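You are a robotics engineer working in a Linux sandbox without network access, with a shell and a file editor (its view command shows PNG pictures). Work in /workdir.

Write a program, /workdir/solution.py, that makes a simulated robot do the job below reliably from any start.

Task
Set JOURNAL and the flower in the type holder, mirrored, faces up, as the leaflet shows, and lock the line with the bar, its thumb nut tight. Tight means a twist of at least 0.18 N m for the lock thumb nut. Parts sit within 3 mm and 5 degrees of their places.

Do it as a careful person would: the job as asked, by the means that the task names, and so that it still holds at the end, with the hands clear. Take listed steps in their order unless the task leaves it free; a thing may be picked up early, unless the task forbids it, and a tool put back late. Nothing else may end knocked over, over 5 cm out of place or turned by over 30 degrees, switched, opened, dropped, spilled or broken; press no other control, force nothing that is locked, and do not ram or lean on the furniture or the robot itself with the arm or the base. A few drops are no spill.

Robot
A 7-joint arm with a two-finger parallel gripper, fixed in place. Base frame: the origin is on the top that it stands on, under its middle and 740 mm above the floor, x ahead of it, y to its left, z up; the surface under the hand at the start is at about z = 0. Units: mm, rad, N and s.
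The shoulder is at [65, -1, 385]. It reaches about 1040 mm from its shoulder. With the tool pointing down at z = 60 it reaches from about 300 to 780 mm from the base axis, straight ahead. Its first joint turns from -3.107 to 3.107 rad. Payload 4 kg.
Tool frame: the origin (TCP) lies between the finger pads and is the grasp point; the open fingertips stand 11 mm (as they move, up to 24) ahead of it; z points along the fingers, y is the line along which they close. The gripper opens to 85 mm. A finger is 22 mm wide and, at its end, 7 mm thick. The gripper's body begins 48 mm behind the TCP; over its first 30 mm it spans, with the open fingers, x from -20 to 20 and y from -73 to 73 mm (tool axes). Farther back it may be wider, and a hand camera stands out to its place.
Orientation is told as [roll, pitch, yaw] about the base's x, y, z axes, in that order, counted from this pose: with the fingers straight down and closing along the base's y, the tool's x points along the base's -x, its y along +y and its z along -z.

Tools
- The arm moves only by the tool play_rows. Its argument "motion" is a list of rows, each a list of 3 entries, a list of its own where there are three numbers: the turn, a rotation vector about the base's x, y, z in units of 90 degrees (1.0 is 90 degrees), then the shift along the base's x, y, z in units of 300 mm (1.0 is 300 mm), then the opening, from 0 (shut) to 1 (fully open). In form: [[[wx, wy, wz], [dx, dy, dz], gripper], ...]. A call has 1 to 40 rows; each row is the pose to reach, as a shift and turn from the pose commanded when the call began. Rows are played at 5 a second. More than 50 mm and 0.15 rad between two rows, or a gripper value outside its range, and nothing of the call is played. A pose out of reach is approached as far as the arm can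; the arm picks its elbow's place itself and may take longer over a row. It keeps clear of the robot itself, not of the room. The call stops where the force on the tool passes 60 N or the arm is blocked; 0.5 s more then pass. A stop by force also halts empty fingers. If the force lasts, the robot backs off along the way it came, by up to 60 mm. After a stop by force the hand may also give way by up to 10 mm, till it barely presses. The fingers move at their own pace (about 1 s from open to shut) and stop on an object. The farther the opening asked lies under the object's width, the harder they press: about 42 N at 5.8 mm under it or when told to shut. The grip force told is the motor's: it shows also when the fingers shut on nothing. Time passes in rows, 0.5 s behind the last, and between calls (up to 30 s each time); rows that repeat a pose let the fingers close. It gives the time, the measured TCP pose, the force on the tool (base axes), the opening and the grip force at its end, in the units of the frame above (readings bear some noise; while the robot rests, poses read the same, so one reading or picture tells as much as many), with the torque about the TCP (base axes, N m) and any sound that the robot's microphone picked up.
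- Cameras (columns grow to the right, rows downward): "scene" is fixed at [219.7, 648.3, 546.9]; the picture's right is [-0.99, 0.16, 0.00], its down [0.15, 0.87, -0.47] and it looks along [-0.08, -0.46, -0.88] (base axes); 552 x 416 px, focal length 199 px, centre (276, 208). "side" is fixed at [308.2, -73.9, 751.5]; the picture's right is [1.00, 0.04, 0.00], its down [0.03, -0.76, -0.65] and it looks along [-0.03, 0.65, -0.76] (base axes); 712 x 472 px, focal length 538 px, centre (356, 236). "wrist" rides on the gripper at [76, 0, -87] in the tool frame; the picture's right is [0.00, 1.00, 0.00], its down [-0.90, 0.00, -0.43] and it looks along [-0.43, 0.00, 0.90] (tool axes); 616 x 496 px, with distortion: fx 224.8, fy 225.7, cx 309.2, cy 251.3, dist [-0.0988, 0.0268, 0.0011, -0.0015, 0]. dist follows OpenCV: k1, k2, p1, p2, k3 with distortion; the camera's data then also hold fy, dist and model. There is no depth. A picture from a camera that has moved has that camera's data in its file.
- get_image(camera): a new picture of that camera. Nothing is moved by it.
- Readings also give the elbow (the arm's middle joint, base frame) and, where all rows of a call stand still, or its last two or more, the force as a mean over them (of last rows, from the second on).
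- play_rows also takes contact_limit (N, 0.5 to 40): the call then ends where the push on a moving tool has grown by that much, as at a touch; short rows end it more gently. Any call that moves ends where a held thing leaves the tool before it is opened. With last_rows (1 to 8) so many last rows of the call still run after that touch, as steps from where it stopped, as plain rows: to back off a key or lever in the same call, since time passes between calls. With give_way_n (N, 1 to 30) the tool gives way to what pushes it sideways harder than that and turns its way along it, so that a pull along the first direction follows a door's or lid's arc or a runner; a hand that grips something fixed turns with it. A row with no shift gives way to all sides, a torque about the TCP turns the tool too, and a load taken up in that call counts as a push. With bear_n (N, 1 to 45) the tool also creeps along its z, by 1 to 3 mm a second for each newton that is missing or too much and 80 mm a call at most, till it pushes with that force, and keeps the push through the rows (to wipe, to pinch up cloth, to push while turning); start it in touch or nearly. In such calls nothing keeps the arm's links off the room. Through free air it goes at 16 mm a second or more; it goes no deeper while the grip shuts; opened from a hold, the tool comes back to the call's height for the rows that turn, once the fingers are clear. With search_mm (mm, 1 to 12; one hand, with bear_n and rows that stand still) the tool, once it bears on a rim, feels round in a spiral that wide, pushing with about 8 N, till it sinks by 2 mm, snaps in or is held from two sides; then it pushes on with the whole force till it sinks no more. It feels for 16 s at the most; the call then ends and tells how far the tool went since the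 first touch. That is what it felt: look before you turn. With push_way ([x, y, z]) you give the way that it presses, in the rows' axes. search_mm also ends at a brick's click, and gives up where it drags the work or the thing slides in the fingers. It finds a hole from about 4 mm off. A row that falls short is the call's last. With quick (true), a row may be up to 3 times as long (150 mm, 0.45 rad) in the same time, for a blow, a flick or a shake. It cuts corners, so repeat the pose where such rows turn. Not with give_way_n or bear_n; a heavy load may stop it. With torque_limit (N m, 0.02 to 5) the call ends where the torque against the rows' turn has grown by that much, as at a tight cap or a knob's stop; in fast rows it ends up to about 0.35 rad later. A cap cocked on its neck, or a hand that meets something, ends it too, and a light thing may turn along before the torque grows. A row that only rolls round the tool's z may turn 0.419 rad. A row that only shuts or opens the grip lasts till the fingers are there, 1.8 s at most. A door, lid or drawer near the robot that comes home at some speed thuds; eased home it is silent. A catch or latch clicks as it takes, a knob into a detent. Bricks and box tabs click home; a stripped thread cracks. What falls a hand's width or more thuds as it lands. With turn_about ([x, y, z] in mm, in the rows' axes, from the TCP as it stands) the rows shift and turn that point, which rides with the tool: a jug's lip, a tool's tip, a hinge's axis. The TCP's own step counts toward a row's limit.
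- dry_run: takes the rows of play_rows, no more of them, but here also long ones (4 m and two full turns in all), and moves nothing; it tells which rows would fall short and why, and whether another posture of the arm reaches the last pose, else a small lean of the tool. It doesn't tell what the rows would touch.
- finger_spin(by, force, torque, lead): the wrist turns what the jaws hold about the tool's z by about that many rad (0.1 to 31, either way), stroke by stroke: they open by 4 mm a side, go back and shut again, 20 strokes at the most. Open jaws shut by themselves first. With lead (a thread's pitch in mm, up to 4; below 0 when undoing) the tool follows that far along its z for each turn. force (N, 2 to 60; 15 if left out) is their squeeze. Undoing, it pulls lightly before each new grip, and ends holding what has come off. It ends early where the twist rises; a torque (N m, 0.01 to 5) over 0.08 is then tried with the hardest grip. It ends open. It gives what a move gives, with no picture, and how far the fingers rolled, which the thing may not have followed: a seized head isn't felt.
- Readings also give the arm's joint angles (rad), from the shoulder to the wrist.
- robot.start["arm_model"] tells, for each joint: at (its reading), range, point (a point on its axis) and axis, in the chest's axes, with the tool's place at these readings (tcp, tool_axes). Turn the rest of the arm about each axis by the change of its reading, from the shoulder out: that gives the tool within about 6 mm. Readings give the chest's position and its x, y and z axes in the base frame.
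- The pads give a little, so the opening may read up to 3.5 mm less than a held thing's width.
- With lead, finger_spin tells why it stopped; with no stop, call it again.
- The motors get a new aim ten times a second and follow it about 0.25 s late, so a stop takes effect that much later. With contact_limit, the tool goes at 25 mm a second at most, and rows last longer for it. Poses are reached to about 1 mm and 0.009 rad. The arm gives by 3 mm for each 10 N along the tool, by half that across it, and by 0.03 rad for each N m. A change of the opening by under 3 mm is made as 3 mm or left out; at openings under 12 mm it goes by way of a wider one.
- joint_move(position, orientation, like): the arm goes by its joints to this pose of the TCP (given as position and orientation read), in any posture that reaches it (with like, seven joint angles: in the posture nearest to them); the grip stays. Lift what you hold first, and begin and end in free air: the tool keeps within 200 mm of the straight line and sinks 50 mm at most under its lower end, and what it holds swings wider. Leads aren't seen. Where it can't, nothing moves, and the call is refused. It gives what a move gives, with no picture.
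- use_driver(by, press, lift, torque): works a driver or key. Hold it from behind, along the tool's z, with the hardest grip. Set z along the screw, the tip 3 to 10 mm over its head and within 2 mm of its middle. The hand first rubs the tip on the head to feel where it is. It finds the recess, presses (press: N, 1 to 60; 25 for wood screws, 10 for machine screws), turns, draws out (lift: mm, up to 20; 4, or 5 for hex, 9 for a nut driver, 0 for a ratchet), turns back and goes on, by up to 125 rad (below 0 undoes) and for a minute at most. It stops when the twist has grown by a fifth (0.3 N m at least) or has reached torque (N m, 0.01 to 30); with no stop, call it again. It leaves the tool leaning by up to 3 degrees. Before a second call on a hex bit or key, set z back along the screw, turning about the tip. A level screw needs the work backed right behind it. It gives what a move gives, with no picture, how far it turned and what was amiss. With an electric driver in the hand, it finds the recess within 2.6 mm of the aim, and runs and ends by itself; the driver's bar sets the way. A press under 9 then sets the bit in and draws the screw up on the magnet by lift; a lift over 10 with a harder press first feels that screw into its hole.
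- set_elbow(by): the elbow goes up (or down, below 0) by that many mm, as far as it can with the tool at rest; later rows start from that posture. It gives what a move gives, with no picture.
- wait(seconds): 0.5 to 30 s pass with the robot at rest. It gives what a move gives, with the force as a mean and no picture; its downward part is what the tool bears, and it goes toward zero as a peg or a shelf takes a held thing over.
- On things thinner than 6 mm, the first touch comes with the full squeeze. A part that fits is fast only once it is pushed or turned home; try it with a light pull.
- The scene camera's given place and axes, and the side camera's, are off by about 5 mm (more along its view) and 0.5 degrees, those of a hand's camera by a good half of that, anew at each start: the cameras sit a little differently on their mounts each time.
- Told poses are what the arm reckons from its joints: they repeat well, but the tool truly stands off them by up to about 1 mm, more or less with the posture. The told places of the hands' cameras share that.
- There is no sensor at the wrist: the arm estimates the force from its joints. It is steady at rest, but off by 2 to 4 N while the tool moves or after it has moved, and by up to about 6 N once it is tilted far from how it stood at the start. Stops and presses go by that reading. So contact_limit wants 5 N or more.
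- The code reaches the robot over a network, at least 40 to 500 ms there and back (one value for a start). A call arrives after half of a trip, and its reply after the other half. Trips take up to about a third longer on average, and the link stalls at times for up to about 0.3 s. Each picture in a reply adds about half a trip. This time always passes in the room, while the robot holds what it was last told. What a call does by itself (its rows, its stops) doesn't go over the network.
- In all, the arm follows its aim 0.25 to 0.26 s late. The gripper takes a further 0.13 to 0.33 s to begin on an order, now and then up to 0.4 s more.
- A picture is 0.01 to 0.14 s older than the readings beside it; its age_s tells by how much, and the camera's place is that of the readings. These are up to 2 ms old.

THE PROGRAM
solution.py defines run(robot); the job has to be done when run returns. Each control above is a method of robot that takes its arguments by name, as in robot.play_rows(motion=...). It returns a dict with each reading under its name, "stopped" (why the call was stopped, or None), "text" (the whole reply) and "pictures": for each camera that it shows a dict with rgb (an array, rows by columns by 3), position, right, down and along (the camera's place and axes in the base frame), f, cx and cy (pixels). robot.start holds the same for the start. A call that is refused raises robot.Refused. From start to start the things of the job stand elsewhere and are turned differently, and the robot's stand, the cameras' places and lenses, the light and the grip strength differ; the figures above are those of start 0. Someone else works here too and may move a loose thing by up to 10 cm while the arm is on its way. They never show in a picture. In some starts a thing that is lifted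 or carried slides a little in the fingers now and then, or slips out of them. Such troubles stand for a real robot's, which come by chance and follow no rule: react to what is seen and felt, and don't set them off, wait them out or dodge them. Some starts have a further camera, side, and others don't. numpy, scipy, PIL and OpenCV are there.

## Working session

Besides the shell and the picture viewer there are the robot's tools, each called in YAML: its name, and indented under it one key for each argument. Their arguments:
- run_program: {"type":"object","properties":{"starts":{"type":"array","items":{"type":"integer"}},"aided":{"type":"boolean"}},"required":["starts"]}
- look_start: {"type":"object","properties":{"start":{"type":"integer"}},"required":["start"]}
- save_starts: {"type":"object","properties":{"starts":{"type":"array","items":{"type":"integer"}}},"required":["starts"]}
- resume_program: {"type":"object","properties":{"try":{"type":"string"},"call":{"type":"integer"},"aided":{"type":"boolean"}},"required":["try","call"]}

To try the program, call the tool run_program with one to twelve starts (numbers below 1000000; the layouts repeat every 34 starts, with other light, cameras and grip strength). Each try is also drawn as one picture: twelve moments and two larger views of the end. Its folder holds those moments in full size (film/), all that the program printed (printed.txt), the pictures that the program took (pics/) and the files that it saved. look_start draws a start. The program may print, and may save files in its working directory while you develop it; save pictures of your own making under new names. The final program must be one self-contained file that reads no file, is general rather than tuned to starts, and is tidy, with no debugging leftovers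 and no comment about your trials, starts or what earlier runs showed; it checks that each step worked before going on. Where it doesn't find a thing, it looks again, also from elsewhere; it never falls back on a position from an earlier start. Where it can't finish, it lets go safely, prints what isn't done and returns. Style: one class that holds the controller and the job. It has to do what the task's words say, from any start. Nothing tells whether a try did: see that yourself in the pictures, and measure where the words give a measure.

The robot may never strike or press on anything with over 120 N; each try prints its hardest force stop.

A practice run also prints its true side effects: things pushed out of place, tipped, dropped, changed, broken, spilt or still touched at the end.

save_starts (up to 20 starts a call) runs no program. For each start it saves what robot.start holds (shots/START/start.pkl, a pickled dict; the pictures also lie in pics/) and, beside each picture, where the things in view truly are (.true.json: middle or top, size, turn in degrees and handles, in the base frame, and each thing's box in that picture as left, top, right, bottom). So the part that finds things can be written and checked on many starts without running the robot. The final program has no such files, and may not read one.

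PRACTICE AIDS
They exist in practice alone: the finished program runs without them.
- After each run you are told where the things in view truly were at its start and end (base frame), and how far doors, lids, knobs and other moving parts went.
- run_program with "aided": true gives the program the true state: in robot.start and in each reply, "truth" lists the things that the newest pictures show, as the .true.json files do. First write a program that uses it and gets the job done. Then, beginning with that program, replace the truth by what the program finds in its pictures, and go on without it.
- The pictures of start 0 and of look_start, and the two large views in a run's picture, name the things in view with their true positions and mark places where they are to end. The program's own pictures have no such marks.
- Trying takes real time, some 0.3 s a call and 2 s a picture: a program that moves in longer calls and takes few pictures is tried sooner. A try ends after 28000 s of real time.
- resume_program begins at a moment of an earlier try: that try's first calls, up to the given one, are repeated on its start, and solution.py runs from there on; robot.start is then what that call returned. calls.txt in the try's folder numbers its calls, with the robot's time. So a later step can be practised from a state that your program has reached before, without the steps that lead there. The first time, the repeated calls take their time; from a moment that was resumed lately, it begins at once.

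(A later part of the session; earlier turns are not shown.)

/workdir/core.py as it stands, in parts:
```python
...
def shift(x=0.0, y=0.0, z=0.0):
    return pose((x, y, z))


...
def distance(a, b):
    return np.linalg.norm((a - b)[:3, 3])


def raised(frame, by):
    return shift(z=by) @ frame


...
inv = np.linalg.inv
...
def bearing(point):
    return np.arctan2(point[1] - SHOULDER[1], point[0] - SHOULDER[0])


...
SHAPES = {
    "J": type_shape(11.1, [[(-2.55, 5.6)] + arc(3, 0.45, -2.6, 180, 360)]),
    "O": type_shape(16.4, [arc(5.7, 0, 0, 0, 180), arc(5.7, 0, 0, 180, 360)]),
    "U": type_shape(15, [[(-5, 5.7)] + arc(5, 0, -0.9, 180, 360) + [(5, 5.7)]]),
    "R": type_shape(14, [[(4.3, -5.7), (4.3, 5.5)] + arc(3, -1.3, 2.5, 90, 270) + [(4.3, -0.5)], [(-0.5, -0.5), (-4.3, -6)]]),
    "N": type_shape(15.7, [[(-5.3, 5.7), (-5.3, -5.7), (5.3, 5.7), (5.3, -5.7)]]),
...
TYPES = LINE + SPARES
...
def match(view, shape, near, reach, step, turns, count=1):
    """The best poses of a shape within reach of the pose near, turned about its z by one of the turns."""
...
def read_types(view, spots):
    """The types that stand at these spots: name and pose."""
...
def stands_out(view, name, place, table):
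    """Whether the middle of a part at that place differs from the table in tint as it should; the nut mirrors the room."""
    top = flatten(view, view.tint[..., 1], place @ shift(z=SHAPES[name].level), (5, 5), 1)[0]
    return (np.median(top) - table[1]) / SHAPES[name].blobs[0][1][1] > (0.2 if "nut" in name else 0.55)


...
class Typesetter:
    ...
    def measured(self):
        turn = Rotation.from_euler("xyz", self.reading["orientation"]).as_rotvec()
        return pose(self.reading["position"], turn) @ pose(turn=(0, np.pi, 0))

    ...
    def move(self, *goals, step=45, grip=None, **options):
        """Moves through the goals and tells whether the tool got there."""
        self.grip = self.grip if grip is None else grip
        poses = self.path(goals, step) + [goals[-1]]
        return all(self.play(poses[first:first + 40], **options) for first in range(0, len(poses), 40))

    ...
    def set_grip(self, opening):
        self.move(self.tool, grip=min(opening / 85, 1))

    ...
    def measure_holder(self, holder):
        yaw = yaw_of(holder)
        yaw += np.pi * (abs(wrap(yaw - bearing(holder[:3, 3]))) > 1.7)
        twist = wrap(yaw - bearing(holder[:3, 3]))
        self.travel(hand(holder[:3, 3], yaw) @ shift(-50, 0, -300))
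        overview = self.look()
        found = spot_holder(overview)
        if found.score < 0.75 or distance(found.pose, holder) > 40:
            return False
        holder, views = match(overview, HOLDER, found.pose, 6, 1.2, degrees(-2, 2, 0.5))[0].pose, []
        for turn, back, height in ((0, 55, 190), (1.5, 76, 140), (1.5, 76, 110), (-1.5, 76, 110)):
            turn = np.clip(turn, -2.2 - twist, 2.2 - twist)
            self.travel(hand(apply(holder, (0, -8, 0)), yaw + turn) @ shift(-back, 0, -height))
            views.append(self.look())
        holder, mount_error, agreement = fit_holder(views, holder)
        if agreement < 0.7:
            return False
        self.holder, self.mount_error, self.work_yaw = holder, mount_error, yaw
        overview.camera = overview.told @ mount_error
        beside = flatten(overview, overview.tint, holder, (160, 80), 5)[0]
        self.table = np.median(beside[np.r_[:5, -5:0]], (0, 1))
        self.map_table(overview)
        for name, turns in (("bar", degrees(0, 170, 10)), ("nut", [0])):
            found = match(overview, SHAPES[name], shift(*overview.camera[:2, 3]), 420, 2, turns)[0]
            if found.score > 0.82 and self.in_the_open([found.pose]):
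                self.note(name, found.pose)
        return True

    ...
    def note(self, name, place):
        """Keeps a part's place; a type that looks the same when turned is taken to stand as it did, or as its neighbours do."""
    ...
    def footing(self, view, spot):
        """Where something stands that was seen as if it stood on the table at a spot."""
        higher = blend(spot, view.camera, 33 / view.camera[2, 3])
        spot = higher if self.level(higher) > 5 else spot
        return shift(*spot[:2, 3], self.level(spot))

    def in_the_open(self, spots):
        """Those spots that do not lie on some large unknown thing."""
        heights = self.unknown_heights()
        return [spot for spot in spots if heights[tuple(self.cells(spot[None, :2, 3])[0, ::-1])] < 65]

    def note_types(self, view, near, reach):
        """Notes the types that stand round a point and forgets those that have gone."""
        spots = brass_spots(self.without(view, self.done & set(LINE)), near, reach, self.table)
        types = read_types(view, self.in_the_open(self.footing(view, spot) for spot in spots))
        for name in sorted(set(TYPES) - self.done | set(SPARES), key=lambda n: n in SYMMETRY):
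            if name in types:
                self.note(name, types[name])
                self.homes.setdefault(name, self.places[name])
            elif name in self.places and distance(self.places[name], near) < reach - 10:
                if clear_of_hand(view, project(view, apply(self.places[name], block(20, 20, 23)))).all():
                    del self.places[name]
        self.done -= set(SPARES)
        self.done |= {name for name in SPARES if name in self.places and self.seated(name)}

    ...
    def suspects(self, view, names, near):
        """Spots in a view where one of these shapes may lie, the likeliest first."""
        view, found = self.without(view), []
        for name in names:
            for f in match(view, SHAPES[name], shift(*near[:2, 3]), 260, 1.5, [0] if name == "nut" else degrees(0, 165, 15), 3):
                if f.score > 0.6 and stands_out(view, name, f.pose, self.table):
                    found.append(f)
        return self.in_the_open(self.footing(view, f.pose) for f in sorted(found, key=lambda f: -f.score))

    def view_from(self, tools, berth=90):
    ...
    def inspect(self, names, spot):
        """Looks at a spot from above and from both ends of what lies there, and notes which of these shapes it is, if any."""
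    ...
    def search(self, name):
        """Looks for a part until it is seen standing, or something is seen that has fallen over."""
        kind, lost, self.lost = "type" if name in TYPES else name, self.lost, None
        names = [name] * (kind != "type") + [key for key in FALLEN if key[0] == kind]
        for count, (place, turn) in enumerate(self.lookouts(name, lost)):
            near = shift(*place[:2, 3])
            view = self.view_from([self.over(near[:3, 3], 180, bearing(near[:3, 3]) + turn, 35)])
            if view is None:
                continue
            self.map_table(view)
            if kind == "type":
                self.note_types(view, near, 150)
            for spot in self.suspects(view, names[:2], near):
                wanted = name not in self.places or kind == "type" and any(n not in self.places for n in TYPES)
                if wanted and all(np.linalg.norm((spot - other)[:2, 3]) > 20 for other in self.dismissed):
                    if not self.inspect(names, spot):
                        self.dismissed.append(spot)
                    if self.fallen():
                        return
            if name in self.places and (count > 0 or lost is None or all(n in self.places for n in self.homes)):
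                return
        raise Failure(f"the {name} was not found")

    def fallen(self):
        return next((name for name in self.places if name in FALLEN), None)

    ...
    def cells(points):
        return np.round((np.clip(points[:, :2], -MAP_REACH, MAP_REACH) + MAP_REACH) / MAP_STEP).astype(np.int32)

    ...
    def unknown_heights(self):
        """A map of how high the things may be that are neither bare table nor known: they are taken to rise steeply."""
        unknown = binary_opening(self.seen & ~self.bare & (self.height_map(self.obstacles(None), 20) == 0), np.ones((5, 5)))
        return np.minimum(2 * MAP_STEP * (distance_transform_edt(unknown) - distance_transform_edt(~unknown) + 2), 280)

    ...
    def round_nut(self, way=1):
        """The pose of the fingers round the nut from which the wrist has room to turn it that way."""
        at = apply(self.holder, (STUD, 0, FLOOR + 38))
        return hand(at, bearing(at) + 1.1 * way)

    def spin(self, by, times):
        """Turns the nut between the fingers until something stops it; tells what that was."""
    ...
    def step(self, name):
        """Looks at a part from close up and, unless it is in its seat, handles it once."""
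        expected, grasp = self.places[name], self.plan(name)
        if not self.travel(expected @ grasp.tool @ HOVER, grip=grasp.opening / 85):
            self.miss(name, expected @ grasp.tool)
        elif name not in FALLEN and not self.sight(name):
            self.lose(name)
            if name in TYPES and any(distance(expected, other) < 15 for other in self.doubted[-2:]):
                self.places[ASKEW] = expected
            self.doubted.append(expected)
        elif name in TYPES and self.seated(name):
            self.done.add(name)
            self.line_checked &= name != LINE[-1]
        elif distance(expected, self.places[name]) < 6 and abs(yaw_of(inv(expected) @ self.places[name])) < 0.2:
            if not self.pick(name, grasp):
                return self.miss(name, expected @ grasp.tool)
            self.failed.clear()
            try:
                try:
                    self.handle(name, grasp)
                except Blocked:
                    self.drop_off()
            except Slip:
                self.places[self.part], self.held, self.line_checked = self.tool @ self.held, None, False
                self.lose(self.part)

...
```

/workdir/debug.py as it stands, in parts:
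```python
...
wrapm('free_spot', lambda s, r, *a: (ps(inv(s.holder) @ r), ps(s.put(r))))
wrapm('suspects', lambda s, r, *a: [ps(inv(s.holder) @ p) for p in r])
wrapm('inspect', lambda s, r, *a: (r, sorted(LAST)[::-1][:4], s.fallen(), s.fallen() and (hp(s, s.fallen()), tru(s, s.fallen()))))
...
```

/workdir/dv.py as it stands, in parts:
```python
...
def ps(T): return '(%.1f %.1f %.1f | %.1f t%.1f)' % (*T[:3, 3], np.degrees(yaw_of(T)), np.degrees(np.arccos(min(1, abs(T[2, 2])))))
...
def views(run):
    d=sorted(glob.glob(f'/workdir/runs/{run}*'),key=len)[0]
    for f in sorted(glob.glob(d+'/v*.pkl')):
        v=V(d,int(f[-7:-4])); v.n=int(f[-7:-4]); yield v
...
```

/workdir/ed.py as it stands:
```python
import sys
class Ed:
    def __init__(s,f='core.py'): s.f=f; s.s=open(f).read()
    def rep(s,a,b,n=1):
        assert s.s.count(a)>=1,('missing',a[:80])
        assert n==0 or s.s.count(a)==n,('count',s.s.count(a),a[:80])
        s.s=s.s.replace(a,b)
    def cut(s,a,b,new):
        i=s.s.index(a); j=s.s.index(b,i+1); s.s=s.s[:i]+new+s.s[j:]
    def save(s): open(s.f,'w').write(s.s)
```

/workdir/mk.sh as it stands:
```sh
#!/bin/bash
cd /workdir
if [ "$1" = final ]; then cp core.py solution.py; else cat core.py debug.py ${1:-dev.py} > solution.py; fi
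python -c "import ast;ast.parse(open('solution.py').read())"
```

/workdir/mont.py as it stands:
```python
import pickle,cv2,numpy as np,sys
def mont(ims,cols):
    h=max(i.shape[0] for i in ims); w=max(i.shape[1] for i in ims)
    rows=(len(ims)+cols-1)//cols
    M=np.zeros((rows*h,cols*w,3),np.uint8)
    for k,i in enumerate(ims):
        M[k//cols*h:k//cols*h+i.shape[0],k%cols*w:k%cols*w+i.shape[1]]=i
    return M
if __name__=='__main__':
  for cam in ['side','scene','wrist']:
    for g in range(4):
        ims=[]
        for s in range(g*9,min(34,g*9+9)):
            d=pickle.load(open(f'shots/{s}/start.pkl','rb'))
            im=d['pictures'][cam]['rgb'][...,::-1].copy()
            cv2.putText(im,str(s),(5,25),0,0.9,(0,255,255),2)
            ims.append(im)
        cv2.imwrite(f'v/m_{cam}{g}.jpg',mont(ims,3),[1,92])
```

run_program:
  starts: [136,130,141,133]
  aided: true

```text
start 136: the program ran to its end; ended at 217 s after 147 calls; force stops 0; side effects: none; picture: runs/025_start136/film.png
truly, at the start (base frame, mm): letter j type middle [385.0, 717.0, 17.0], turned 30.0 degrees; letter o type middle [369.0, 653.0, 17.0], turned 30.0 degrees; letter u type middle [353.0, 588.0, 17.0], turned 30.0 degrees; letter r type middle [409.0, 676.0, 17.0], turned 30.0 degrees; letter n type middle [329.0, 630.0, 17.0], turned 30.0 degrees; letter a type middle [265.0, 649.0, 17.0], turned 30.0 degrees; letter l type middle [289.0, 607.0, 17.0], turned 30.0 degrees; flower type middle [393.0, 611.0, 17.0], turned 30.0 degrees; lock bar middle [142.0, 234.0, 5.0], turned 85.0 degrees; lock thumb nut middle [75.0, 278.0, 6.0], turned 124.0 degrees; letter t type middle [313.0, 565.0, 17.0], turned 30.0 degrees
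truly, at the end (base frame, mm): letter j type middle [385.0, 717.0, 17.0], turned 30.0 degrees; letter o type middle [369.0, 653.0, 17.0], turned 30.0 degrees; letter u type middle [353.0, 588.0, 17.0], turned 30.0 degrees; letter r type middle [409.0, 676.0, 17.0], turned 30.0 degrees; letter n type middle [329.0, 630.0, 17.0], turned 30.0 degrees; letter a type middle [265.0, 649.0, 17.0], turned 30.0 degrees; letter l type middle [289.0, 607.0, 17.0], turned 30.0 degrees; flower type middle [393.0, 611.0, 17.0], turned 30.0 degrees; lock bar middle [55.0, 418.0, 45.0], turned 45.0 degrees; lock thumb nut middle [114.0, 194.0, 6.0], turned 120.0 degrees; foil proof board middle [-315.0, 372.0, 2.0], turned 51.0 degrees
Stopped: the nut was not found.
Not in place: nut.

start 130: the program ran to its end; ended at 414 s after 126 calls; force stops 0; side effects: none; picture: runs/025_start130/film.png
truly, at the start (base frame, mm): letter j type middle [765.0, 368.0, 17.0], turned -1.0 degrees; letter o type middle [718.0, 321.0, 17.0], turned -1.0 degrees; letter u type middle [671.0, 274.0, 17.0], turned -1.0 degrees; letter r type middle [764.0, 320.0, 17.0], turned -1.0 degrees; letter n type middle [672.0, 322.0, 17.0], turned -1.0 degrees; letter a type middle [627.0, 370.0, 17.0], turned -1.0 degrees; letter l type middle [626.0, 322.0, 17.0], turned -1.0 degrees; flower type middle [717.0, 273.0, 17.0], turned -1.0 degrees; lock bar middle [446.0, 381.0, 5.0], turned -39.0 degrees; lock thumb nut middle [160.0, 99.0, 6.0], turned -90.0 degrees
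truly, at the end (base frame, mm): letter j type middle [765.0, 368.0, 17.0], turned -1.0 degrees; letter o type middle [718.0, 321.0, 17.0], turned -1.0 degrees; letter u type middle [671.0, 274.0, 17.0], turned -1.0 degrees; letter r type middle [764.0, 320.0, 17.0], turned -1.0 degrees; letter n type middle [672.0, 322.0, 17.0], turned -1.0 degrees; letter a type middle [627.0, 370.0, 17.0], turned -1.0 degrees; letter l type middle [626.0, 322.0, 17.0], turned -1.0 degrees; flower type middle [717.0, 273.0, 17.0], turned -1.0 degrees; lock bar middle [384.0, 256.0, 44.0], turned 0.0 degrees; lock thumb nut middle [375.0, 256.0, 55.0], turned -40.0 degrees; letter t type middle [625.0, 275.0, 17.0], turned -1.0 degrees; leaflet middle [433.0, 553.0, 133.0], turned -5.0 degrees; letter d type middle [673.0, 370.0, 17.0], turned -1.0 degrees; type case middle [695.0, 321.0, 6.0], turned -1.0 degrees; letter e type middle [719.0, 369.0, 17.0], turned -1.0 degrees; foil proof board middle [90.0, 486.0, 2.0], turned 6.0 degrees

start 141: the program ran to its end; ended at 300 s after 68 calls; force stops 0; side effects: none; picture: runs/025_start141/film.png
truly, at the start (base frame, mm): letter j type middle [853.0, 188.0, 17.0], turned -29.0 degrees; letter o type middle [789.0, 169.0, 17.0], turned -29.0 degrees; letter u type middle [726.0, 149.0, 17.0], turned -29.0 degrees; letter r type middle [830.0, 146.0, 17.0], turned -29.0 degrees; letter n type middle [749.0, 191.0, 17.0], turned -29.0 degrees; letter a type middle [732.0, 255.0, 17.0], turned -29.0 degrees; letter l type middle [709.0, 213.0, 17.0], turned -29.0 degrees; flower type middle [766.0, 127.0, 17.0], turned -29.0 degrees; lock bar middle [239.0, 218.0, 5.0], turned -116.0 degrees;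 lock thumb nut middle [427.0, 273.0, 6.0], turned -16.0 degrees; letter t type middle [686.0, 171.0, 17.0], turned -29.0 degrees
truly, at the end (base frame, mm): letter j type middle [853.0, 188.0, 17.0], turned -29.0 degrees; letter o type middle [789.0, 169.0, 17.0], turned -29.0 degrees; letter u type middle [726.0, 149.0, 17.0], turned -29.0 degrees; letter r type middle [830.0, 146.0, 17.0], turned -29.0 degrees; letter n type middle [749.0, 191.0, 17.0], turned -29.0 degrees; letter a type middle [732.0, 255.0, 17.0], turned -29.0 degrees; letter l type middle [709.0, 213.0, 17.0], turned -29.0 degrees; flower type middle [766.0, 127.0, 17.0], turned -29.0 degrees; lock bar middle [434.0, 206.0, 44.0], turned 0.0 degrees; lock thumb nut middle [425.0, 206.0, 55.0], turned 0.0 degrees; leaflet middle [541.0, 474.0, 133.0], turned -14.0 degrees; letter t type middle [686.0, 171.0, 17.0], turned -29.0 degrees; letter d type middle [772.0, 233.0, 17.0], turned -29.0 degrees; type case middle [769.0, 180.0, 6.0], turned -29.0 degrees; foil proof board middle [140.0, 436.0, 2.0], turned 6.0 degrees; letter e type middle [813.0, 211.0, 17.0], turned -29.0 degrees

start 133: the program ran to its end; ended at 299 s after 98 calls; force stops 0; side effects: none; picture: runs/025_start133/film.png
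truly, at the start (base frame, mm): letter j type middle [684.0, 262.0, 17.0], turned 6.0 degrees; letter o type middle [643.0, 210.0, 17.0], turned 6.0 degrees; letter u type middle [602.0, 157.0, 17.0], turned 6.0 degrees; letter r type middle [689.0, 214.0, 17.0], turned 6.0 degrees; letter n type middle [598.0, 205.0, 17.0], turned 6.0 degrees; letter a type middle [547.0, 248.0, 17.0], turned 6.0 degrees; letter l type middle [552.0, 200.0, 17.0], turned 6.0 degrees; flower type middle [648.0, 162.0, 17.0], turned 6.0 degrees; lock bar middle [240.0, 256.0, 5.0], turned -67.0 degrees; lock thumb nut middle [189.0, 143.0, 6.0], turned 103.0 degrees; letter t type middle [557.0, 153.0, 17.0], turned 6.0 degrees; letter d type middle [593.0, 253.0, 17.0], turned 6.0 degrees; type case middle [620.0, 207.0, 6.0], turned 6.0 degrees; letter e type middle [639.0, 257.0, 17.0], turned 6.0 degrees; leaflet middle [362.0, 480.0, 133.0], turned 5.0 degrees
truly, at the end (base frame, mm): letter j type middle [684.0, 262.0, 17.0], turned 6.0 degrees; letter o type middle [643.0, 210.0, 17.0], turned 6.0 degrees; letter u type middle [602.0, 157.0, 17.0], turned 6.0 degrees; letter r type middle [689.0, 214.0, 17.0], turned 6.0 degrees; letter n type middle [598.0, 205.0, 17.0], turned 6.0 degrees; letter a type middle [547.0, 248.0, 17.0], turned 6.0 degrees; letter l type middle [552.0, 200.0, 17.0], turned 6.0 degrees; flower type middle [648.0, 162.0, 17.0], turned 6.0 degrees; lock bar middle [285.0, 156.0, 44.0], turned 0.0 degrees; lock thumb nut middle [275.0, 156.0, 55.0], turned 158.0 degrees; letter t type middle [557.0, 153.0, 17.0], turned 6.0 degrees; leaflet middle [362.0, 480.0, 133.0], turned 5.0 degrees; letter d type middle [593.0, 253.0, 17.0], turned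 6.0 degrees; type case middle [620.0, 207.0, 6.0], turned 6.0 degrees; letter e type middle [639.0, 257.0, 17.0], turned 6.0 degrees
```

```bash
cd /workdir && python summ.py 025; for s in 130 141 133; do echo == $s; grep -B1 -A0 "finger_spin" runs/025_start$s/log.txt | grep -v "^--\|LOWER" | sed 's/ e\[[^]]*\]//; s/ F \[[^]]*\]//' | cut -c1-220; done; sed -n '/===== bar/,$p' runs/025_start136/log.txt | sed 's/ F \[[^]]*\]//' | cut -c1-230 | grep -v " pic \|travel<search\|SUSPECTS$" | head -90
```

```text
025_start130 bar:xx?iSp[-19.6]d3 nut:iSpg[-0.4]p[-5.0]ttttT | END [] cpu 11 
025_start133 bar:p[-20.0]d4 nut:pg!iSpg[1.8]iSp[-4.5]ttT | END [] cpu 7 
025_start136 bar:pgp[-20.0]d3 nut:xx?iiiid7 | END ['nut'] cpu 18 
025_start141 bar:iSp[-19.9] nut:p(0.31,3.29)[3.4][-5.2]tttT | END [] cpu 6 
== 130
106 194s finger_spin spin<set_nut [374.3, 256.3, 79.4]  o 38.0 0.0 j 0.3 -0.6 0.4 j7 -1.5 ['fingers rolled: 12.601', 'strokes: 5']
108 201s  spin<set_nut [374.7, 256.8, 78.3] o 42.0 0.3 j -0.4 0.7 0.4 j7 0.5 
109 251s finger_spin spin<set_nut [374.5, 256.4, 76.1]  o 38.0 0.0 j 0.4 -0.7 0.4 j7 -1.4 ['fingers rolled: 12.601', 'strokes: 5']
111 258s  spin<set_nut [375.3, 255.9, 78.3] o 42.0 0.0 j -0.3 0.6 0.4 j7 0.5 
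112 309s finger_spin spin<set_nut [374.2, 256.0, 75.7]  o 38.0 0.0 j 0.4 -0.7 0.4 j7 -1.4 ['fingers rolled: 12.601', 'strokes: 5']
114 316s  spin<set_nut [375.1, 256.4, 78.1] o 42.0 0.0 j -0.3 0.6 0.4 j7 0.6 
115 382s finger_spin spin<set_nut [374.4, 256.3, 77.4]  o 37.6 0.0 j 0.4 -0.7 0.4 j7 -1.5 ['fingers rolled: 9.477', 'strokes: 7']
117 390s  spin<set_nut [374.4, 256.4, 77.9] o 42.4 0.1 j -0.3 0.6 0.4 j7 0.6 
118 402s finger_spin spin<set_nut [374.3, 256.4, 77.7]  o 37.6 0.2 j -0.3 0.5 0.4 j7 0.4 ['fingers rolled: 0.035', 'strokes: 2', 'stopped: the twist at the wrist rose to the torque asked for']
== 141
51 129s finger_spin spin<set_nut [425.3, 205.9, 82.2]  o 37.6 0.0 j 0.4 -0.7 0.5 j7 -1.4 ['fingers rolled: 12.601', 'strokes: 5']
53 136s  spin<set_nut [424.8, 205.9, 78.4] o 42.4 0.0 j -0.3 0.5 0.4 j7 0.6 
54 187s finger_spin spin<set_nut [425.4, 206.0, 76.4]  o 37.6 0.0 j 0.4 -0.7 0.5 j7 -1.4 ['fingers rolled: 12.601', 'strokes: 5']
56 194s  spin<set_nut [424.9, 206.1, 77.9] o 42.4 0.0 j -0.3 0.5 0.4 j7 0.6 
57 244s finger_spin spin<set_nut [425.4, 206.3, 76.9]  o 37.6 0.0 j 0.4 -0.7 0.5 j7 -1.4 ['fingers rolled: 12.601', 'strokes: 5']
59 251s  spin<set_nut [424.3, 205.7, 77.9] o 42.4 0.0 j -0.3 0.5 0.4 j7 0.6 
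60 284s finger_spin spin<set_nut [424.7, 206.4, 77.6]  o 37.2 0.1 j 0.2 -0.3 0.4 j7 -0.7 ['fingers rolled: 5.009', 'strokes: 4', 'stopped: the twist at the wrist rose to the torque asked for']
== 133
84 155s finger_spin spin<set_nut [273.8, 156.5, 80.0]  o 37.3 0.1 j -0.0 -0.6 -0.0 j7 -1.4 ['fingers rolled: 12.601', 'strokes: 5']
86 162s  spin<set_nut [274.2, 156.3, 78.0] o 42.2 0.0 j 0.1 0.9 -0.0 j7 0.2 
87 215s finger_spin spin<set_nut [273.7, 156.6, 75.4]  o 37.3 0.0 j -0.1 -0.9 -0.1 j7 -1.2 ['fingers rolled: 12.601', 'strokes: 5']
89 221s  spin<set_nut [274.5, 155.7, 78.6] o 42.2 0.0 j 0.0 0.7 -0.0 j7 0.4 
90 284s finger_spin spin<set_nut [274.0, 156.4, 75.4]  o 37.3 0.0 j -0.1 -0.7 -0.1 j7 -1.1 ['fingers rolled: 12.2', 'strokes: 6', 'stopped: the twist at the wrist rose to the torque asked for']
===== bar
14 dry would fall short: row 6, 7, 8 (row 6: the arm would meet the robot's body; short by 36.0 mm and 0.087 rad; another posture of the arm reaches the last pose)
15 dry would fall short: row 6, 7, 8 (row 6: the arm would meet the robot's body; short by 36.0 mm and 0.105 rad; another posture of the arm reaches the last pose)
16 dry would fall short: row 6, 7, 8 (row 6: the arm would meet the robot's body; short by 30.0 mm and 0.087 rad; another posture of the arm reaches the last pose)
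   PLAN bar (-0.0 -1.1 25.5|-90.0 t22.9) STAGE
18 30s  travel [149.9, 237.1, 104.8] e[-0.1 -0.   0.5] o 76.3 0.0 j -0.4 -0.1 0.4 j7 -0.7 
   SIGHT bar True [0.9, 0.89] (-129.3 -190.6 0.0|40.7 t0.0) TRUE (-129.2 -191.0 0.0|40.0 t0.0) tilt 0
20 34s  feel<pick [158.7, 233.2, 62.3] e[ 0.3  0.3 -0. ] o 76.3 0.1 j -0.3 -0.1 0.3 j7 -0.7 
21 36s  feel<pick [142.8, 233.9, 25.4] e[-0.  -0.2 -0.1] o 76.3 0.1 j -0.3 -0.1 0.1 j7 -0.7 
22 39s  set_grip<pick [143.0, 234.0, 25.7] e[ 0.2 -0.1  0.2] o 59.8 37.5 j -0.3 -0.1 0.1 j7 -0.7 
   FREE_SPOT (-13.2 -149.9 0.0|45.0 t0.0) (196.1 345.0 25.5|-0.0 t22.9)
24 43s  carry<put_down [196.3, 345.4, 38.9] e[ 0.2  0.4 -0.6] o 59.8 37.5 j -0.3 -0.1 0.5 j7 -0.8 
25 45s  feel<lower [196.8, 345.1, 25.7] e[ 0.7  0.1 12.2] o 59.8 37.1 j -0.3 -0.1 0.5 j7 -0.8 ["stopped in row 7: the force on the tool changed by as much as was asked; the commanded pose now lies on the row's line, as far along a
26 46s  lower<put_down [195.7, 344.6, 25.7] e[-0.4 -0.4 -0.2] o 59.8 37.8 j -0.3 -0.1 0.5 j7 -0.8 
   LOWER 0.2
27 48s  set_grip<let_go [195.7, 344.6, 25.7] e[-0.4 -0.4 -0.2] o 70.0 0.0 j -0.3 -0.1 0.5 j7 -0.8 
28 50s  let_go<put_down [205.4, 344.8, 99.0] e[-0.5 -0.2  0.1] o 70.0 0.1 j -0.3 -0.1 0.7 j7 -0.8 
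   PLAN bar (-10.0 0.0 27.7|0.0 t0.0) fits
30 54s  travel [194.4, 309.6, 102.8] e[-0.6 -0.4  0.1] o 32.9 0.1 j -0.3 0.7 0.3 j7 -0.2 
   SIGHT bar True [0.98, 0.95] (-13.5 -149.1 0.0|44.7 t0.0) TRUE (-13.9 -149.2 0.0|45.0 t0.0) tilt 0
32 57s  feel<pick [194.0, 335.3, 67.5] e[-0.2 -0.1 -0.2] o 32.9 0.0 j -0.2 0.7 0.3 j7 -0.3 
33 60s  feel<pick [193.9, 335.5, 27.4] e[-0.3  0.1 -0.3] o 32.9 0.0 j -0.1 0.7 0.1 j7 -0.3 
34 62s  set_grip<pick [193.9, 335.5, 27.6] e[-0.3  0.1 -0.1] o 16.8 38.5 j -0.1 0.7 0.1 j7 -0.3 
35 65s  carry<onto_stud [48.1, 411.3, 95.4] e[-0.5  0.6 -0.3] o 16.8 38.3 j -0.1 0.2 0.4 j7 -1.0 
   GAUGE bar [0.58] (-60.3 0.8 67.7|0.2 t0.1) held [10.    0.   27.73] TRUE (-60.6 0.7 68.0|0.0 t0.0) tilt 0 dev [ 0.33  0.17 -0.35]
37 67s  onto_stud<set_bar [48.9, 410.7, 92.7] e[ 0.3  0.  -0. ] o 16.8 39.2 j -0.1 0.2 0.4 j7 -1.0 
38 70s  feel<lower [48.7, 410.6, 67.7] e[ 0.1 -0.1  3. ] o 16.8 39.3 j -0.1 0.2 0.4 j7 -1.0 ["stopped in row 11: the force on the tool changed by as much as was asked; the commanded pose now lies on the row's line, as far along as
39 71s  lower<onto_stud [48.7, 410.6, 67.7] e[ 0.1 -0.1 -0.2] o 16.8 38.2 j -0.1 0.2 0.3 j7 -1.0 
   LOWER -20.0
40 73s  set_grip<let_go [48.7, 410.6, 67.6] e[ 0.1 -0.1 -0.3] o 26.2 0.0 j -0.1 0.3 0.4 j7 -1.0 
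41 74s  let_go<set_bar [48.5, 410.4, 142.9] e[-0.1 -0.3  0. ] o 26.2 0.0 j -0.2 0.2 0.5 j7 -1.0 
===== nut
   PLAN nut (0.0 0.0 26.6|-60.0 t0.0) fits
43 79s  travel [62.1, 300.9, 101.6] e[-0.1  0.1 -0. ] o 40.2 0.0 j 0.2 -0.5 0.2 j7 -2.1 
   SIGHT nut True [0.96] (-144.9 -112.5 0.0|-45.0 t0.0) TRUE (-145.5 -112.5 0.0|79.0 t0.0) tilt 0
45 82s  feel<pick [75.2, 278.4, 66.5] e[-0.2  0.  -0.1] o 40.2 0.0 j -0.0 -0.6 -0.0 j7 -2.0 
46 85s  feel<pick [75.1, 278.8, 26.1] e[-0.3  0.4 -0.5] o 40.2 0.1 j -0.1 -0.5 -0.2 j7 -2.0 
47 87s  set_grip<pick [75.1, 278.8, 26.3] e[-0.3  0.4 -0.3] o 0.0 26.8 j -0.1 -0.5 -0.2 j7 -2.0 
48 89s  set_grip<pick [75.0, 278.7, 26.2] e[-0.4  0.3 -0.4] o 39.9 0.1 j -0.1 -0.5 -0.2 j7 -2.0 
49 90s  pick [74.9, 278.0, 96.4] e[-0.5 -0.4 -0.2] o 39.9 0.0 j 0.1 -0.6 0.1 j7 -2.0 
50 dry would fall short: row 13, 14, 15, 16 (row 13: joint 6, 7 at its end (1 is at the shoulder); short by 1.0 mm and 0.82 rad; another posture of the arm reaches the last pose)
   PLAN nut (0.0 0.0 26.6|120.0 t0.0) fits
52 97s  travel [87.4, 256.6, 101.6] e[-0.5 -0.1 -0. ] o 39.9 0.0 j -0.1 1.1 0.1 j7 -0.5 
   SIGHT nut False [0.04] (-144.9 -112.5 0.0|-45.0 t0.0) TRUE (-177.3 -199.4 0.0|75.0 t0.0) tilt 0
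   SUSPECTS (-177.8 -198.4 0.0|-45.0 t0.0) (-176.0 -193.8 0.0|-45.0 t0.0)
58 106s  travel<inspect [196.6, 216.4, 96.3] e[ 0.5  0.  -0.6] o 39.9 0.1 j -0.7 1.3 0.5 j7 1.2 
   INSPECT False [0.42, 0.42, 0.38, 0.37] None None
   SUSPECTS (-178.6 -198.9 0.0|-45.0 t0.0) (-175.8 -195.9 0.0|-45.0 t0.0)
   SUSPECTS (-177.8 -198.4 0.0|-45.0 t0.0) (-176.0 -193.8 0.0|-45.0 t0.0)
   SUSPECTS (-383.5 194.3 0.0|-45.0 t0.0)
85 138s  travel<inspect [-253.5, 276.0, 104.4] e[-0.3 -0.3 -0.6] o 39.9 0.1 j -0.5 0.8 0.6 j7 -0.7 
   INSPECT False [0.52, 0.51, 0.42, 0.42] None None
90 dry would fall short: row 1, 2, 3 (row 1: the arm would meet the robot's body; short by 35.0 mm and 0.105 rad; no clear posture reaches the last pose from here)
   SUSPECTS (-168.0 -189.0 0.0|-45.0 t0.0)
95 153s  travel<inspect [55.4, 265.0, 100.9] e[ 0.2  0.3 -0.2] o 39.9 0.1 j 0.1 0.0 0.1 j7 -2.4 
   INSPECT False [0.47, 0.47, 0.43, 0.43] None None
97 dry would fall short: row 24, 25, 26 (row 24: the arm would meet the robot's body; short by 1.0 mm and 2.234 rad; another posture of the arm reaches the last pose)
98 dry would fall short: row 24, 25, 26 (row 24: the arm would meet the robot's body; short by 1.0 mm and 2.391 rad; another posture of the arm reaches the last pose)
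   SUSPECTS (-162.2 -195.1 0.0|-45.0 t0.0)
   SUSPECTS (-177.1 -199.1 0.0|-45.0 t0.0) (-169.8 -201.6 0.0|-45.0 t0.0)
   SUSPECTS (-177.8 -199.0 0.0|-45.0 t0.0) (-166.9 -192.3 0.0|-45.0 t0.0)
117 dry would fall short: row 1, 2, 3, 4 (row 1: the arm would meet the robot's body; short by 26.0 mm and 0.07 rad; another posture of the arm reaches the last pose)
118 dry would fall short: row 2, 3, 4, 5, 6, 7, 8, 9, 10, 11 (row 2: the arm would meet the robot's body; short by 11.0 mm and 0.052 rad; another posture of the arm reaches the last pose)
   SUSPECTS (-167.9 -188.9 0.0|-45.0 t0.0)
123 189s  travel<inspect [55.7, 265.1, 101.6] e[0.6 0.3 0.5] o 39.9 0.0 j 0.0 0.2 0.1 j7 -2.5 
   INSPECT False [0.46, 0.46, 0.43, 0.43] None None
   SUSPECTS (-176.7 -198.0 0.0|-45.0 t0.0) (-173.5 -192.7 0.0|-45.0 t0.0)
   SUSPECTS (-160.9 -195.9 0.0|-45.0 t0.0) (-172.3 -194.7 0.0|-45.0 t0.0)
   SUSPECTS (-176.7 -198.0 0.0|-45.0 t0.0) (-166.1 -191.6 0.0|-45.0 t0.0)
   SUSPECTS (-176.4 -197.7 0.0|-45.0 t0.0) (-179.6 -186.0 0.0|-45.0 t0.0)
146 dry would fall short: row 1, 2, 3, 4 (row 1: the arm would meet the robot's body; short by 27.0 mm and 0.087 rad; another posture of the arm reaches the last pose)
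147 217s   [-135.7, 250.5, 219.5] e[-0.1  0.3 -0.5] o 39.9 0.1 j -1.1 0.8 0.8 j7 -2.1 
END ['nut'] cpu 18
```

```bash
cd /workdir && python - <<'E'
from dv import *
for v in views('025_start136'):
    if v.who in('search','inspect') and v.n>11:
        s=match(v,SHAPES['nut'],shift(114,194),12,1.5,[0])[0]
        print(v.n,v.who,ps(v.camera),'%.2f'%s.score,ps(s.pose))
E
grep -n "ROBOT_BASE" core.py
```

```text
12 search (80.9 330.6 265.6 | -3.1 t28.3) 0.78 (112.5 194.0 0.0 | 0.0 t0.0)
13 inspect (132.1 202.6 191.3 | 104.8 t20.0) 0.19 (102.0 206.0 0.0 | 0.0 t0.0)
14 search (103.3 499.9 267.3 | -4.5 t25.8) -1.00 (102.0 182.0 0.0 | 0.0 t0.0)
15 search (90.0 338.9 267.4 | -4.5 t25.8) 0.54 (114.0 200.0 0.0 | 0.0 t0.0)
16 search (93.0 328.8 263.0 | -5.3 t31.3) 0.79 (114.0 194.0 0.0 | 0.0 t0.0)
17 search (302.0 495.3 267.9 | -25.9 t25.7) -1.00 (102.0 182.0 0.0 | 0.0 t0.0)
18 search (80.9 331.3 265.7 | -3.0 t28.7) 0.76 (114.0 194.0 0.0 | 0.0 t0.0)
19 search (290.8 308.9 267.9 | -36.5 t25.5) -1.00 (102.0 182.0 0.0 | 0.0 t0.0)
20 search (182.2 481.7 267.9 | -13.9 t25.7) -1.00 (102.0 182.0 0.0 | 0.0 t0.0)
21 search (-24.4 482.8 268.2 | 10.2 t25.5) -1.00 (102.0 182.0 0.0 | 0.0 t0.0)
22 inspect (-307.2 327.9 192.9 | 48.6 t25.5) -1.00 (102.0 182.0 0.0 | 0.0 t0.0)
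23 search (-133.8 313.7 268.0 | 32.3 t25.8) -1.00 (102.0 182.0 0.0 | 0.0 t0.0)
24 search (64.1 481.0 268.1 | 64.1 t25.7) 0.89 (114.0 194.0 0.0 | 0.0 t0.0)
25 inspect (103.4 214.1 192.3 | -134.4 t22.8) 0.47 (126.0 206.0 0.0 | 0.0 t0.0)
26 search (257.8 491.9 267.9 | 42.8 t25.5) 0.77 (114.0 195.5 0.0 | 0.0 t0.0)
27 search (40.2 297.6 267.8 | 65.7 t25.8) 0.53 (114.0 195.5 0.0 | 0.0 t0.0)
28 search (246.5 313.6 267.4 | 32.2 t25.8) 0.84 (114.0 194.0 0.0 | 0.0 t0.0)
29 search (139.4 468.0 268.1 | 54.6 t25.6) 0.89 (114.0 194.0 0.0 | 0.0 t0.0)
30 search (-58.2 454.1 268.1 | 78.9 t25.7) -1.00 (102.0 182.0 0.0 | 0.0 t0.0)
31 search (-153.4 273.7 267.9 | 100.8 t25.7) -1.00 (102.0 182.0 0.0 | 0.0 t0.0)
32 search (136.5 469.3 267.5 | -73.5 t25.5) 0.88 (114.0 194.0 0.0 | 0.0 t0.0)
33 inspect (103.5 214.7 192.6 | -134.4 t22.8) 0.47 (126.0 204.5 0.0 | 0.0 t0.0)
34 search (123.6 308.2 267.9 | -73.5 t25.6) 0.70 (114.0 195.5 0.0 | 0.0 t0.0)
35 search (134.7 274.5 265.6 | -74.0 t28.2) 0.40 (114.0 195.5 0.0 | 0.0 t0.0)
36 search (320.9 455.4 267.7 | -94.3 t25.7) 0.80 (114.0 195.5 0.0 | 0.0 t0.0)
37 search (114.0 288.2 267.7 | -72.2 t25.9) 0.48 (114.0 197.0 0.0 | 0.0 t0.0)
38 search (302.6 265.9 268.5 | -105.1 t25.5) -1.00 (102.0 182.0 0.0 | 0.0 t0.0)
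39 search (209.4 445.7 267.9 | -82.8 t25.7) 0.87 (114.0 195.5 0.0 | 0.0 t0.0)
40 search (-88.9 308.7 268.1 | -36.9 t25.7) 0.62 (114.0 195.5 0.0 | 0.0 t0.0)
193:ROBOT_BASE = (shift(12.5, 45), (205, 350, 100))
575:                corners = apply(ROBOT_BASE[0], block(*ROBOT_BASE[1]))[:, :2]
885:        boxes = [ROBOT_BASE] + [(self.holder @ shift(x, y), size) for x, y, size in HOLDER_BOXES]
```

```bash
cd /workdir && python - <<'E'
from ed import Ed
e=Ed()
e.rep("ROBOT_BASE = (shift(12.5, 45), (205, 350, 100))","ROBOT_PLATE = (shift(12.5, 45, 82), (220, 366, 26))  # it overhangs the table, so far above and below its middle")
e.rep("ROBOT_BASE","ROBOT_PLATE",0)
e.cut("    def in_the_open(","    def note_types",'''    def in_the_open(self, spot):
        """Whether a spot is clear of large unknown things."""
        column, row = self.cells(spot[None, :2, 3])[0]
        return self.unknown_heights()[row, column] < 65

''')
e.rep("read_types(view, self.in_the_open(self.footing(view, spot) for spot in spots))","read_types(view, filter(self.in_the_open, (self.footing(view, spot) for spot in spots)))")
e.rep("self.in_the_open([found.pose])","self.in_the_open(found.pose)")
e.rep('''        """Spots in a view where one of these shapes may lie, the likeliest first."""''','''        """Matches of these shapes in a view, each with the spot where the thing would stand, the likeliest first."""''')
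e.rep('''                if f.score > 0.6 and stands_out(view, name, f.pose, self.table):
                    found.append(f)
        return self.in_the_open(self.footing(view, f.pose) for f in sorted(found, key=lambda f: -f.score))
''','''                f.name, f.spot = name, self.footing(view, f.pose)
                if f.score > 0.6 and stands_out(view, name, f.pose, self.table) and self.in_the_open(f.spot):
                    found.append(f)
        return sorted(found, key=lambda f: -f.score)
''')
e.rep('''            for spot in self.suspects(view, names[:2], near):
                wanted = name not in self.places or kind == "type" and any(n not in self.places for n in TYPES)
                if wanted and all(np.linalg.norm((spot - other)[:2, 3]) > 20 for other in self.dismissed):
                    if not self.inspect(names, spot):
                        self.dismissed.append(spot)
                    if self.fallen():
                        return
''','''            for found in self.suspects(view, names[:2], near):
                wanted = name not in self.places or kind == "type" and any(n not in self.places for n in TYPES)
                if wanted and not close_to(found.spot, self.dismissed):
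                    if not self.inspect(names, found.spot):
                        self.dismissed.append(found.spot)
                    if self.fallen():
                        return
                if found.name == name and name not in self.places and found.score > 0.8 and not close_to(found.spot, self.doubted):
                    self.note(name, found.pose)
''')
e.rep("if name in TYPES and any(distance(expected, other) < 15 for other in self.doubted[-2:]):","if name in TYPES and close_to(expected, self.doubted[-2:], 15):")
e.rep('''def raised(frame, by):''','''def close_to(frame, others, within=20):
    return any(np.linalg.norm((frame - other)[:2, 3]) < within for other in others)


def raised(frame, by):''')
e.save()
e=Ed('debug.py')
e.rep("[ps(inv(s.holder) @ p) for p in r]","['%s %.2f' % (ps(inv(s.holder) @ p.spot), p.score) for p in r]")
e.save()
E
./mk.sh
```

```text
(no output)
```

run_program:
  starts: [136]
  aided: true

```text
start 136: the program ran to its end; ended at 391 s after 92 calls; force stops 0; side effects: none; picture: runs/026_start136/film.png
truly, at the start (base frame, mm): letter j type middle [385.0, 717.0, 17.0], turned 30.0 degrees; letter o type middle [369.0, 653.0, 17.0], turned 30.0 degrees; letter u type middle [353.0, 588.0, 17.0], turned 30.0 degrees; letter r type middle [409.0, 676.0, 17.0], turned 30.0 degrees; letter n type middle [329.0, 630.0, 17.0], turned 30.0 degrees; letter a type middle [265.0, 649.0, 17.0], turned 30.0 degrees; letter l type middle [289.0, 607.0, 17.0], turned 30.0 degrees; flower type middle [393.0, 611.0, 17.0], turned 30.0 degrees; lock bar middle [142.0, 234.0, 5.0], turned 85.0 degrees; lock thumb nut middle [75.0, 278.0, 6.0], turned 124.0 degrees; letter t type middle [313.0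, 565.0, 17.0], turned 30.0 degrees
truly, at the end (base frame, mm): letter j type middle [385.0, 717.0, 17.0], turned 30.0 degrees; letter o type middle [369.0, 653.0, 17.0], turned 30.0 degrees; letter u type middle [353.0, 588.0, 17.0], turned 30.0 degrees; letter r type middle [409.0, 676.0, 17.0], turned 30.0 degrees; letter n type middle [329.0, 630.0, 17.0], turned 30.0 degrees; letter a type middle [265.0, 649.0, 17.0], turned 30.0 degrees; letter l type middle [289.0, 607.0, 17.0], turned 30.0 degrees; flower type middle [393.0, 611.0, 17.0], turned 30.0 degrees; lock bar middle [55.0, 418.0, 44.0], turned 45.0 degrees; lock thumb nut middle [49.0, 411.0, 55.0], turned -42.0 degrees; leaflet middle [-15.0, 686.0, 133.0], turned 53.0 degrees; letter t type middle [313.0, 565.0, 17.0], turned 30.0 degrees; letter d type middle [305.0, 672.0, 17.0], turned 30.0 degrees; foil proof board middle [-315.0, 372.0, 2.0], turned 51.0 degrees; type case middle [349.0, 641.0, 6.0], turned 30.0 degrees
```

```bash
cd /workdir && python summ.py 026; sed -n '/===== bar/,$p' runs/026_start136/log.txt | sed 's/ F \[[^]]*\]//' | cut -c1-200 | grep "^  \|body\|finger_spin\|set_grip<pick" | head -50
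```

```text
026_start136 bar:pgp!iSp(0.17,1.87)[-19.5]d3 nut:p[-4.2]tttT | END [] cpu 7 
14 dry would fall short: row 6, 7, 8 (row 6: the arm would meet the robot's body; short by 37.0 mm and 0.105 rad; another posture of the arm reaches the last pose)
15 dry would fall short: row 6, 7, 8 (row 6: the arm would meet the robot's body; short by 38.0 mm and 0.105 rad; another posture of the arm reaches the last pose)
16 dry would fall short: row 6, 7, 8 (row 6: the arm would meet the robot's body; short by 35.0 mm and 0.087 rad; another posture of the arm reaches the last pose)
   PLAN bar (-0.0 -1.1 25.5|-90.0 t22.9) STAGE
   SIGHT bar True [0.9, 0.89] (-129.5 -190.7 0.0|40.9 t0.0) TRUE (-129.2 -191.0 0.0|40.1 t0.0) tilt 0
22 39s  set_grip<pick [143.2, 233.9, 25.9] e[ 0.6 -0.   0.4] o 59.8 38.3 j -0.3 -0.2 0.1 j7 -0.7 
   FREE_SPOT (-13.3 -149.9 0.0|45.1 t0.0) (196.1 345.0 25.5|-0.0 t22.9)
   LOWER 0.4
   PLAN bar (-10.0 0.0 27.7|0.0 t0.0) fits
   SIGHT bar True [0.98, 0.95] (-13.4 -148.8 0.0|44.4 t0.0) TRUE (-14.0 -149.2 0.0|44.1 t0.0) tilt 0
34 62s  set_grip<pick [194.0, 335.6, 27.6] e[-0.1 -0.1 -0.1] o 16.8 38.5 j -0.1 0.7 0.1 j7 -0.3 
   CHECK_LINE [] []
   SUSPECTS (-11.2 -152.9 0.0|-44.9 t0.0) 0.96 (-10.1 -151.8 0.0|-44.9 t0.0) 0.83
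   INSPECT True [0.97, 0.95, 0.73, 0.73] None None
   SEARCH bar (-10.5 -152.7 0.0|42.0 t0.0) missing ['J', 'O', 'U', 'R', 'N', 'A', 'L', 'D', 'E', 'T', 'flower'] None
   PLAN bar (-10.0 0.0 27.7|0.0 t0.0) fits
   SIGHT bar True [0.98, 0.95] (-10.7 -152.4 0.0|41.9 t0.0) TRUE (-10.4 -152.7 0.0|42.1 t0.0) tilt 0
50 86s  set_grip<pick [198.2, 335.1, 27.6] e[ 0.1  0.  -0.1] o 16.8 38.7 j -0.1 0.6 0.1 j7 -0.2 
   GAUGE bar [0.45] (-60.7 0.3 67.9|0.2 t0.2) held [10.   -0.   27.73] TRUE (-60.8 0.7 66.0|0.1 t0.0) tilt 3 top 78.0 dev [ 0.17 -0.36  1.87]
   LOWER -19.5
   PLAN nut (0.0 0.0 26.6|-60.0 t0.0) fits
   SIGHT nut True [0.96] (-145.0 -112.5 0.0|-44.9 t0.0) TRUE (-145.5 -112.5 0.0|79.1 t0.0) tilt 0
63 111s  set_grip<pick [74.8, 278.5, 27.2] e[-0.5  0.1  0.6] o 24.8 38.5 j -0.1 -0.6 -0.2 j7 -1.9 
   GAUGE nut [0.95] (-70.7 1.0 68.3|109.3 t0.2) held [ 1.16  0.   26.61] TRUE (-70.7 0.7 68.0|-65.9 t0.0) tilt 0 dev [0.01 0.32 0.29]
   LOWER -4.2
69 178s finger_spin spin<set_nut [48.3, 410.5, 80.6]  o 37.4 0.1 j 0.0 -0.1 0.4 j7 -2.0 ['fingers rolled: 12.601', 'strokes: 5']
72 241s finger_spin spin<set_nut [49.2, 410.7, 76.5]  o 24.8 38.9 j 1.6 -1.5 1.6 j7 -3.1 ['fingers rolled: 8.046', 'strokes: 6', 'stopped: the arm has no room for the strokes']
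80 335s finger_spin spin<set_nut [49.3, 410.3, 77.3]  o 37.4 0.1 j -0.4 0.7 0.5 j7 -1.0 ['fingers rolled: 10.873', 'strokes: 5']
83 374s finger_spin spin<set_nut [48.5, 410.3, 76.3]  o 36.4 0.1 j -0.1 0.2 0.4 j7 -1.7 ['fingers rolled: 6.475', 'strokes: 4', 'stopped: the twist at the wrist rose to the torque asked for']
   NUT_IS_DOWN True
```

```bash
cd /workdir && python - <<'E'
from ed import Ed
e=Ed()
e.rep("why = self.spin(12.6, 10)","why = self.spin(1, 45)")
e.rep('''                self.move(self.round_nut(-1))
                self.spin(-8, 1)
''','''                self.move(self.round_nut(-1))
                self.spin(-1, 3)
''')
e.cut("    def spin(self","    def nut_is_down",'''    def spin(self, way, strokes):
        """Turns the nut between the fingers, a stroke at a time, until something stops it; tells what that was."""
        for _ in range(strokes):
            self.reading = self.robot.finger_spin(by=2.6 * way, force=15, torque=0.3, lead=1.25 * way)
            self.tool, why = self.measured(), self.reading["stopped"] or ""
            self.set_grip(38)
            self.move(self.round_nut(way))
            if why:
                break
        return why

''')
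e.rep("bearing(at) + 1.1 * way","bearing(at) + 1.3 * way")
e.save()
E
./mk.sh
```

```text
(no output)
```

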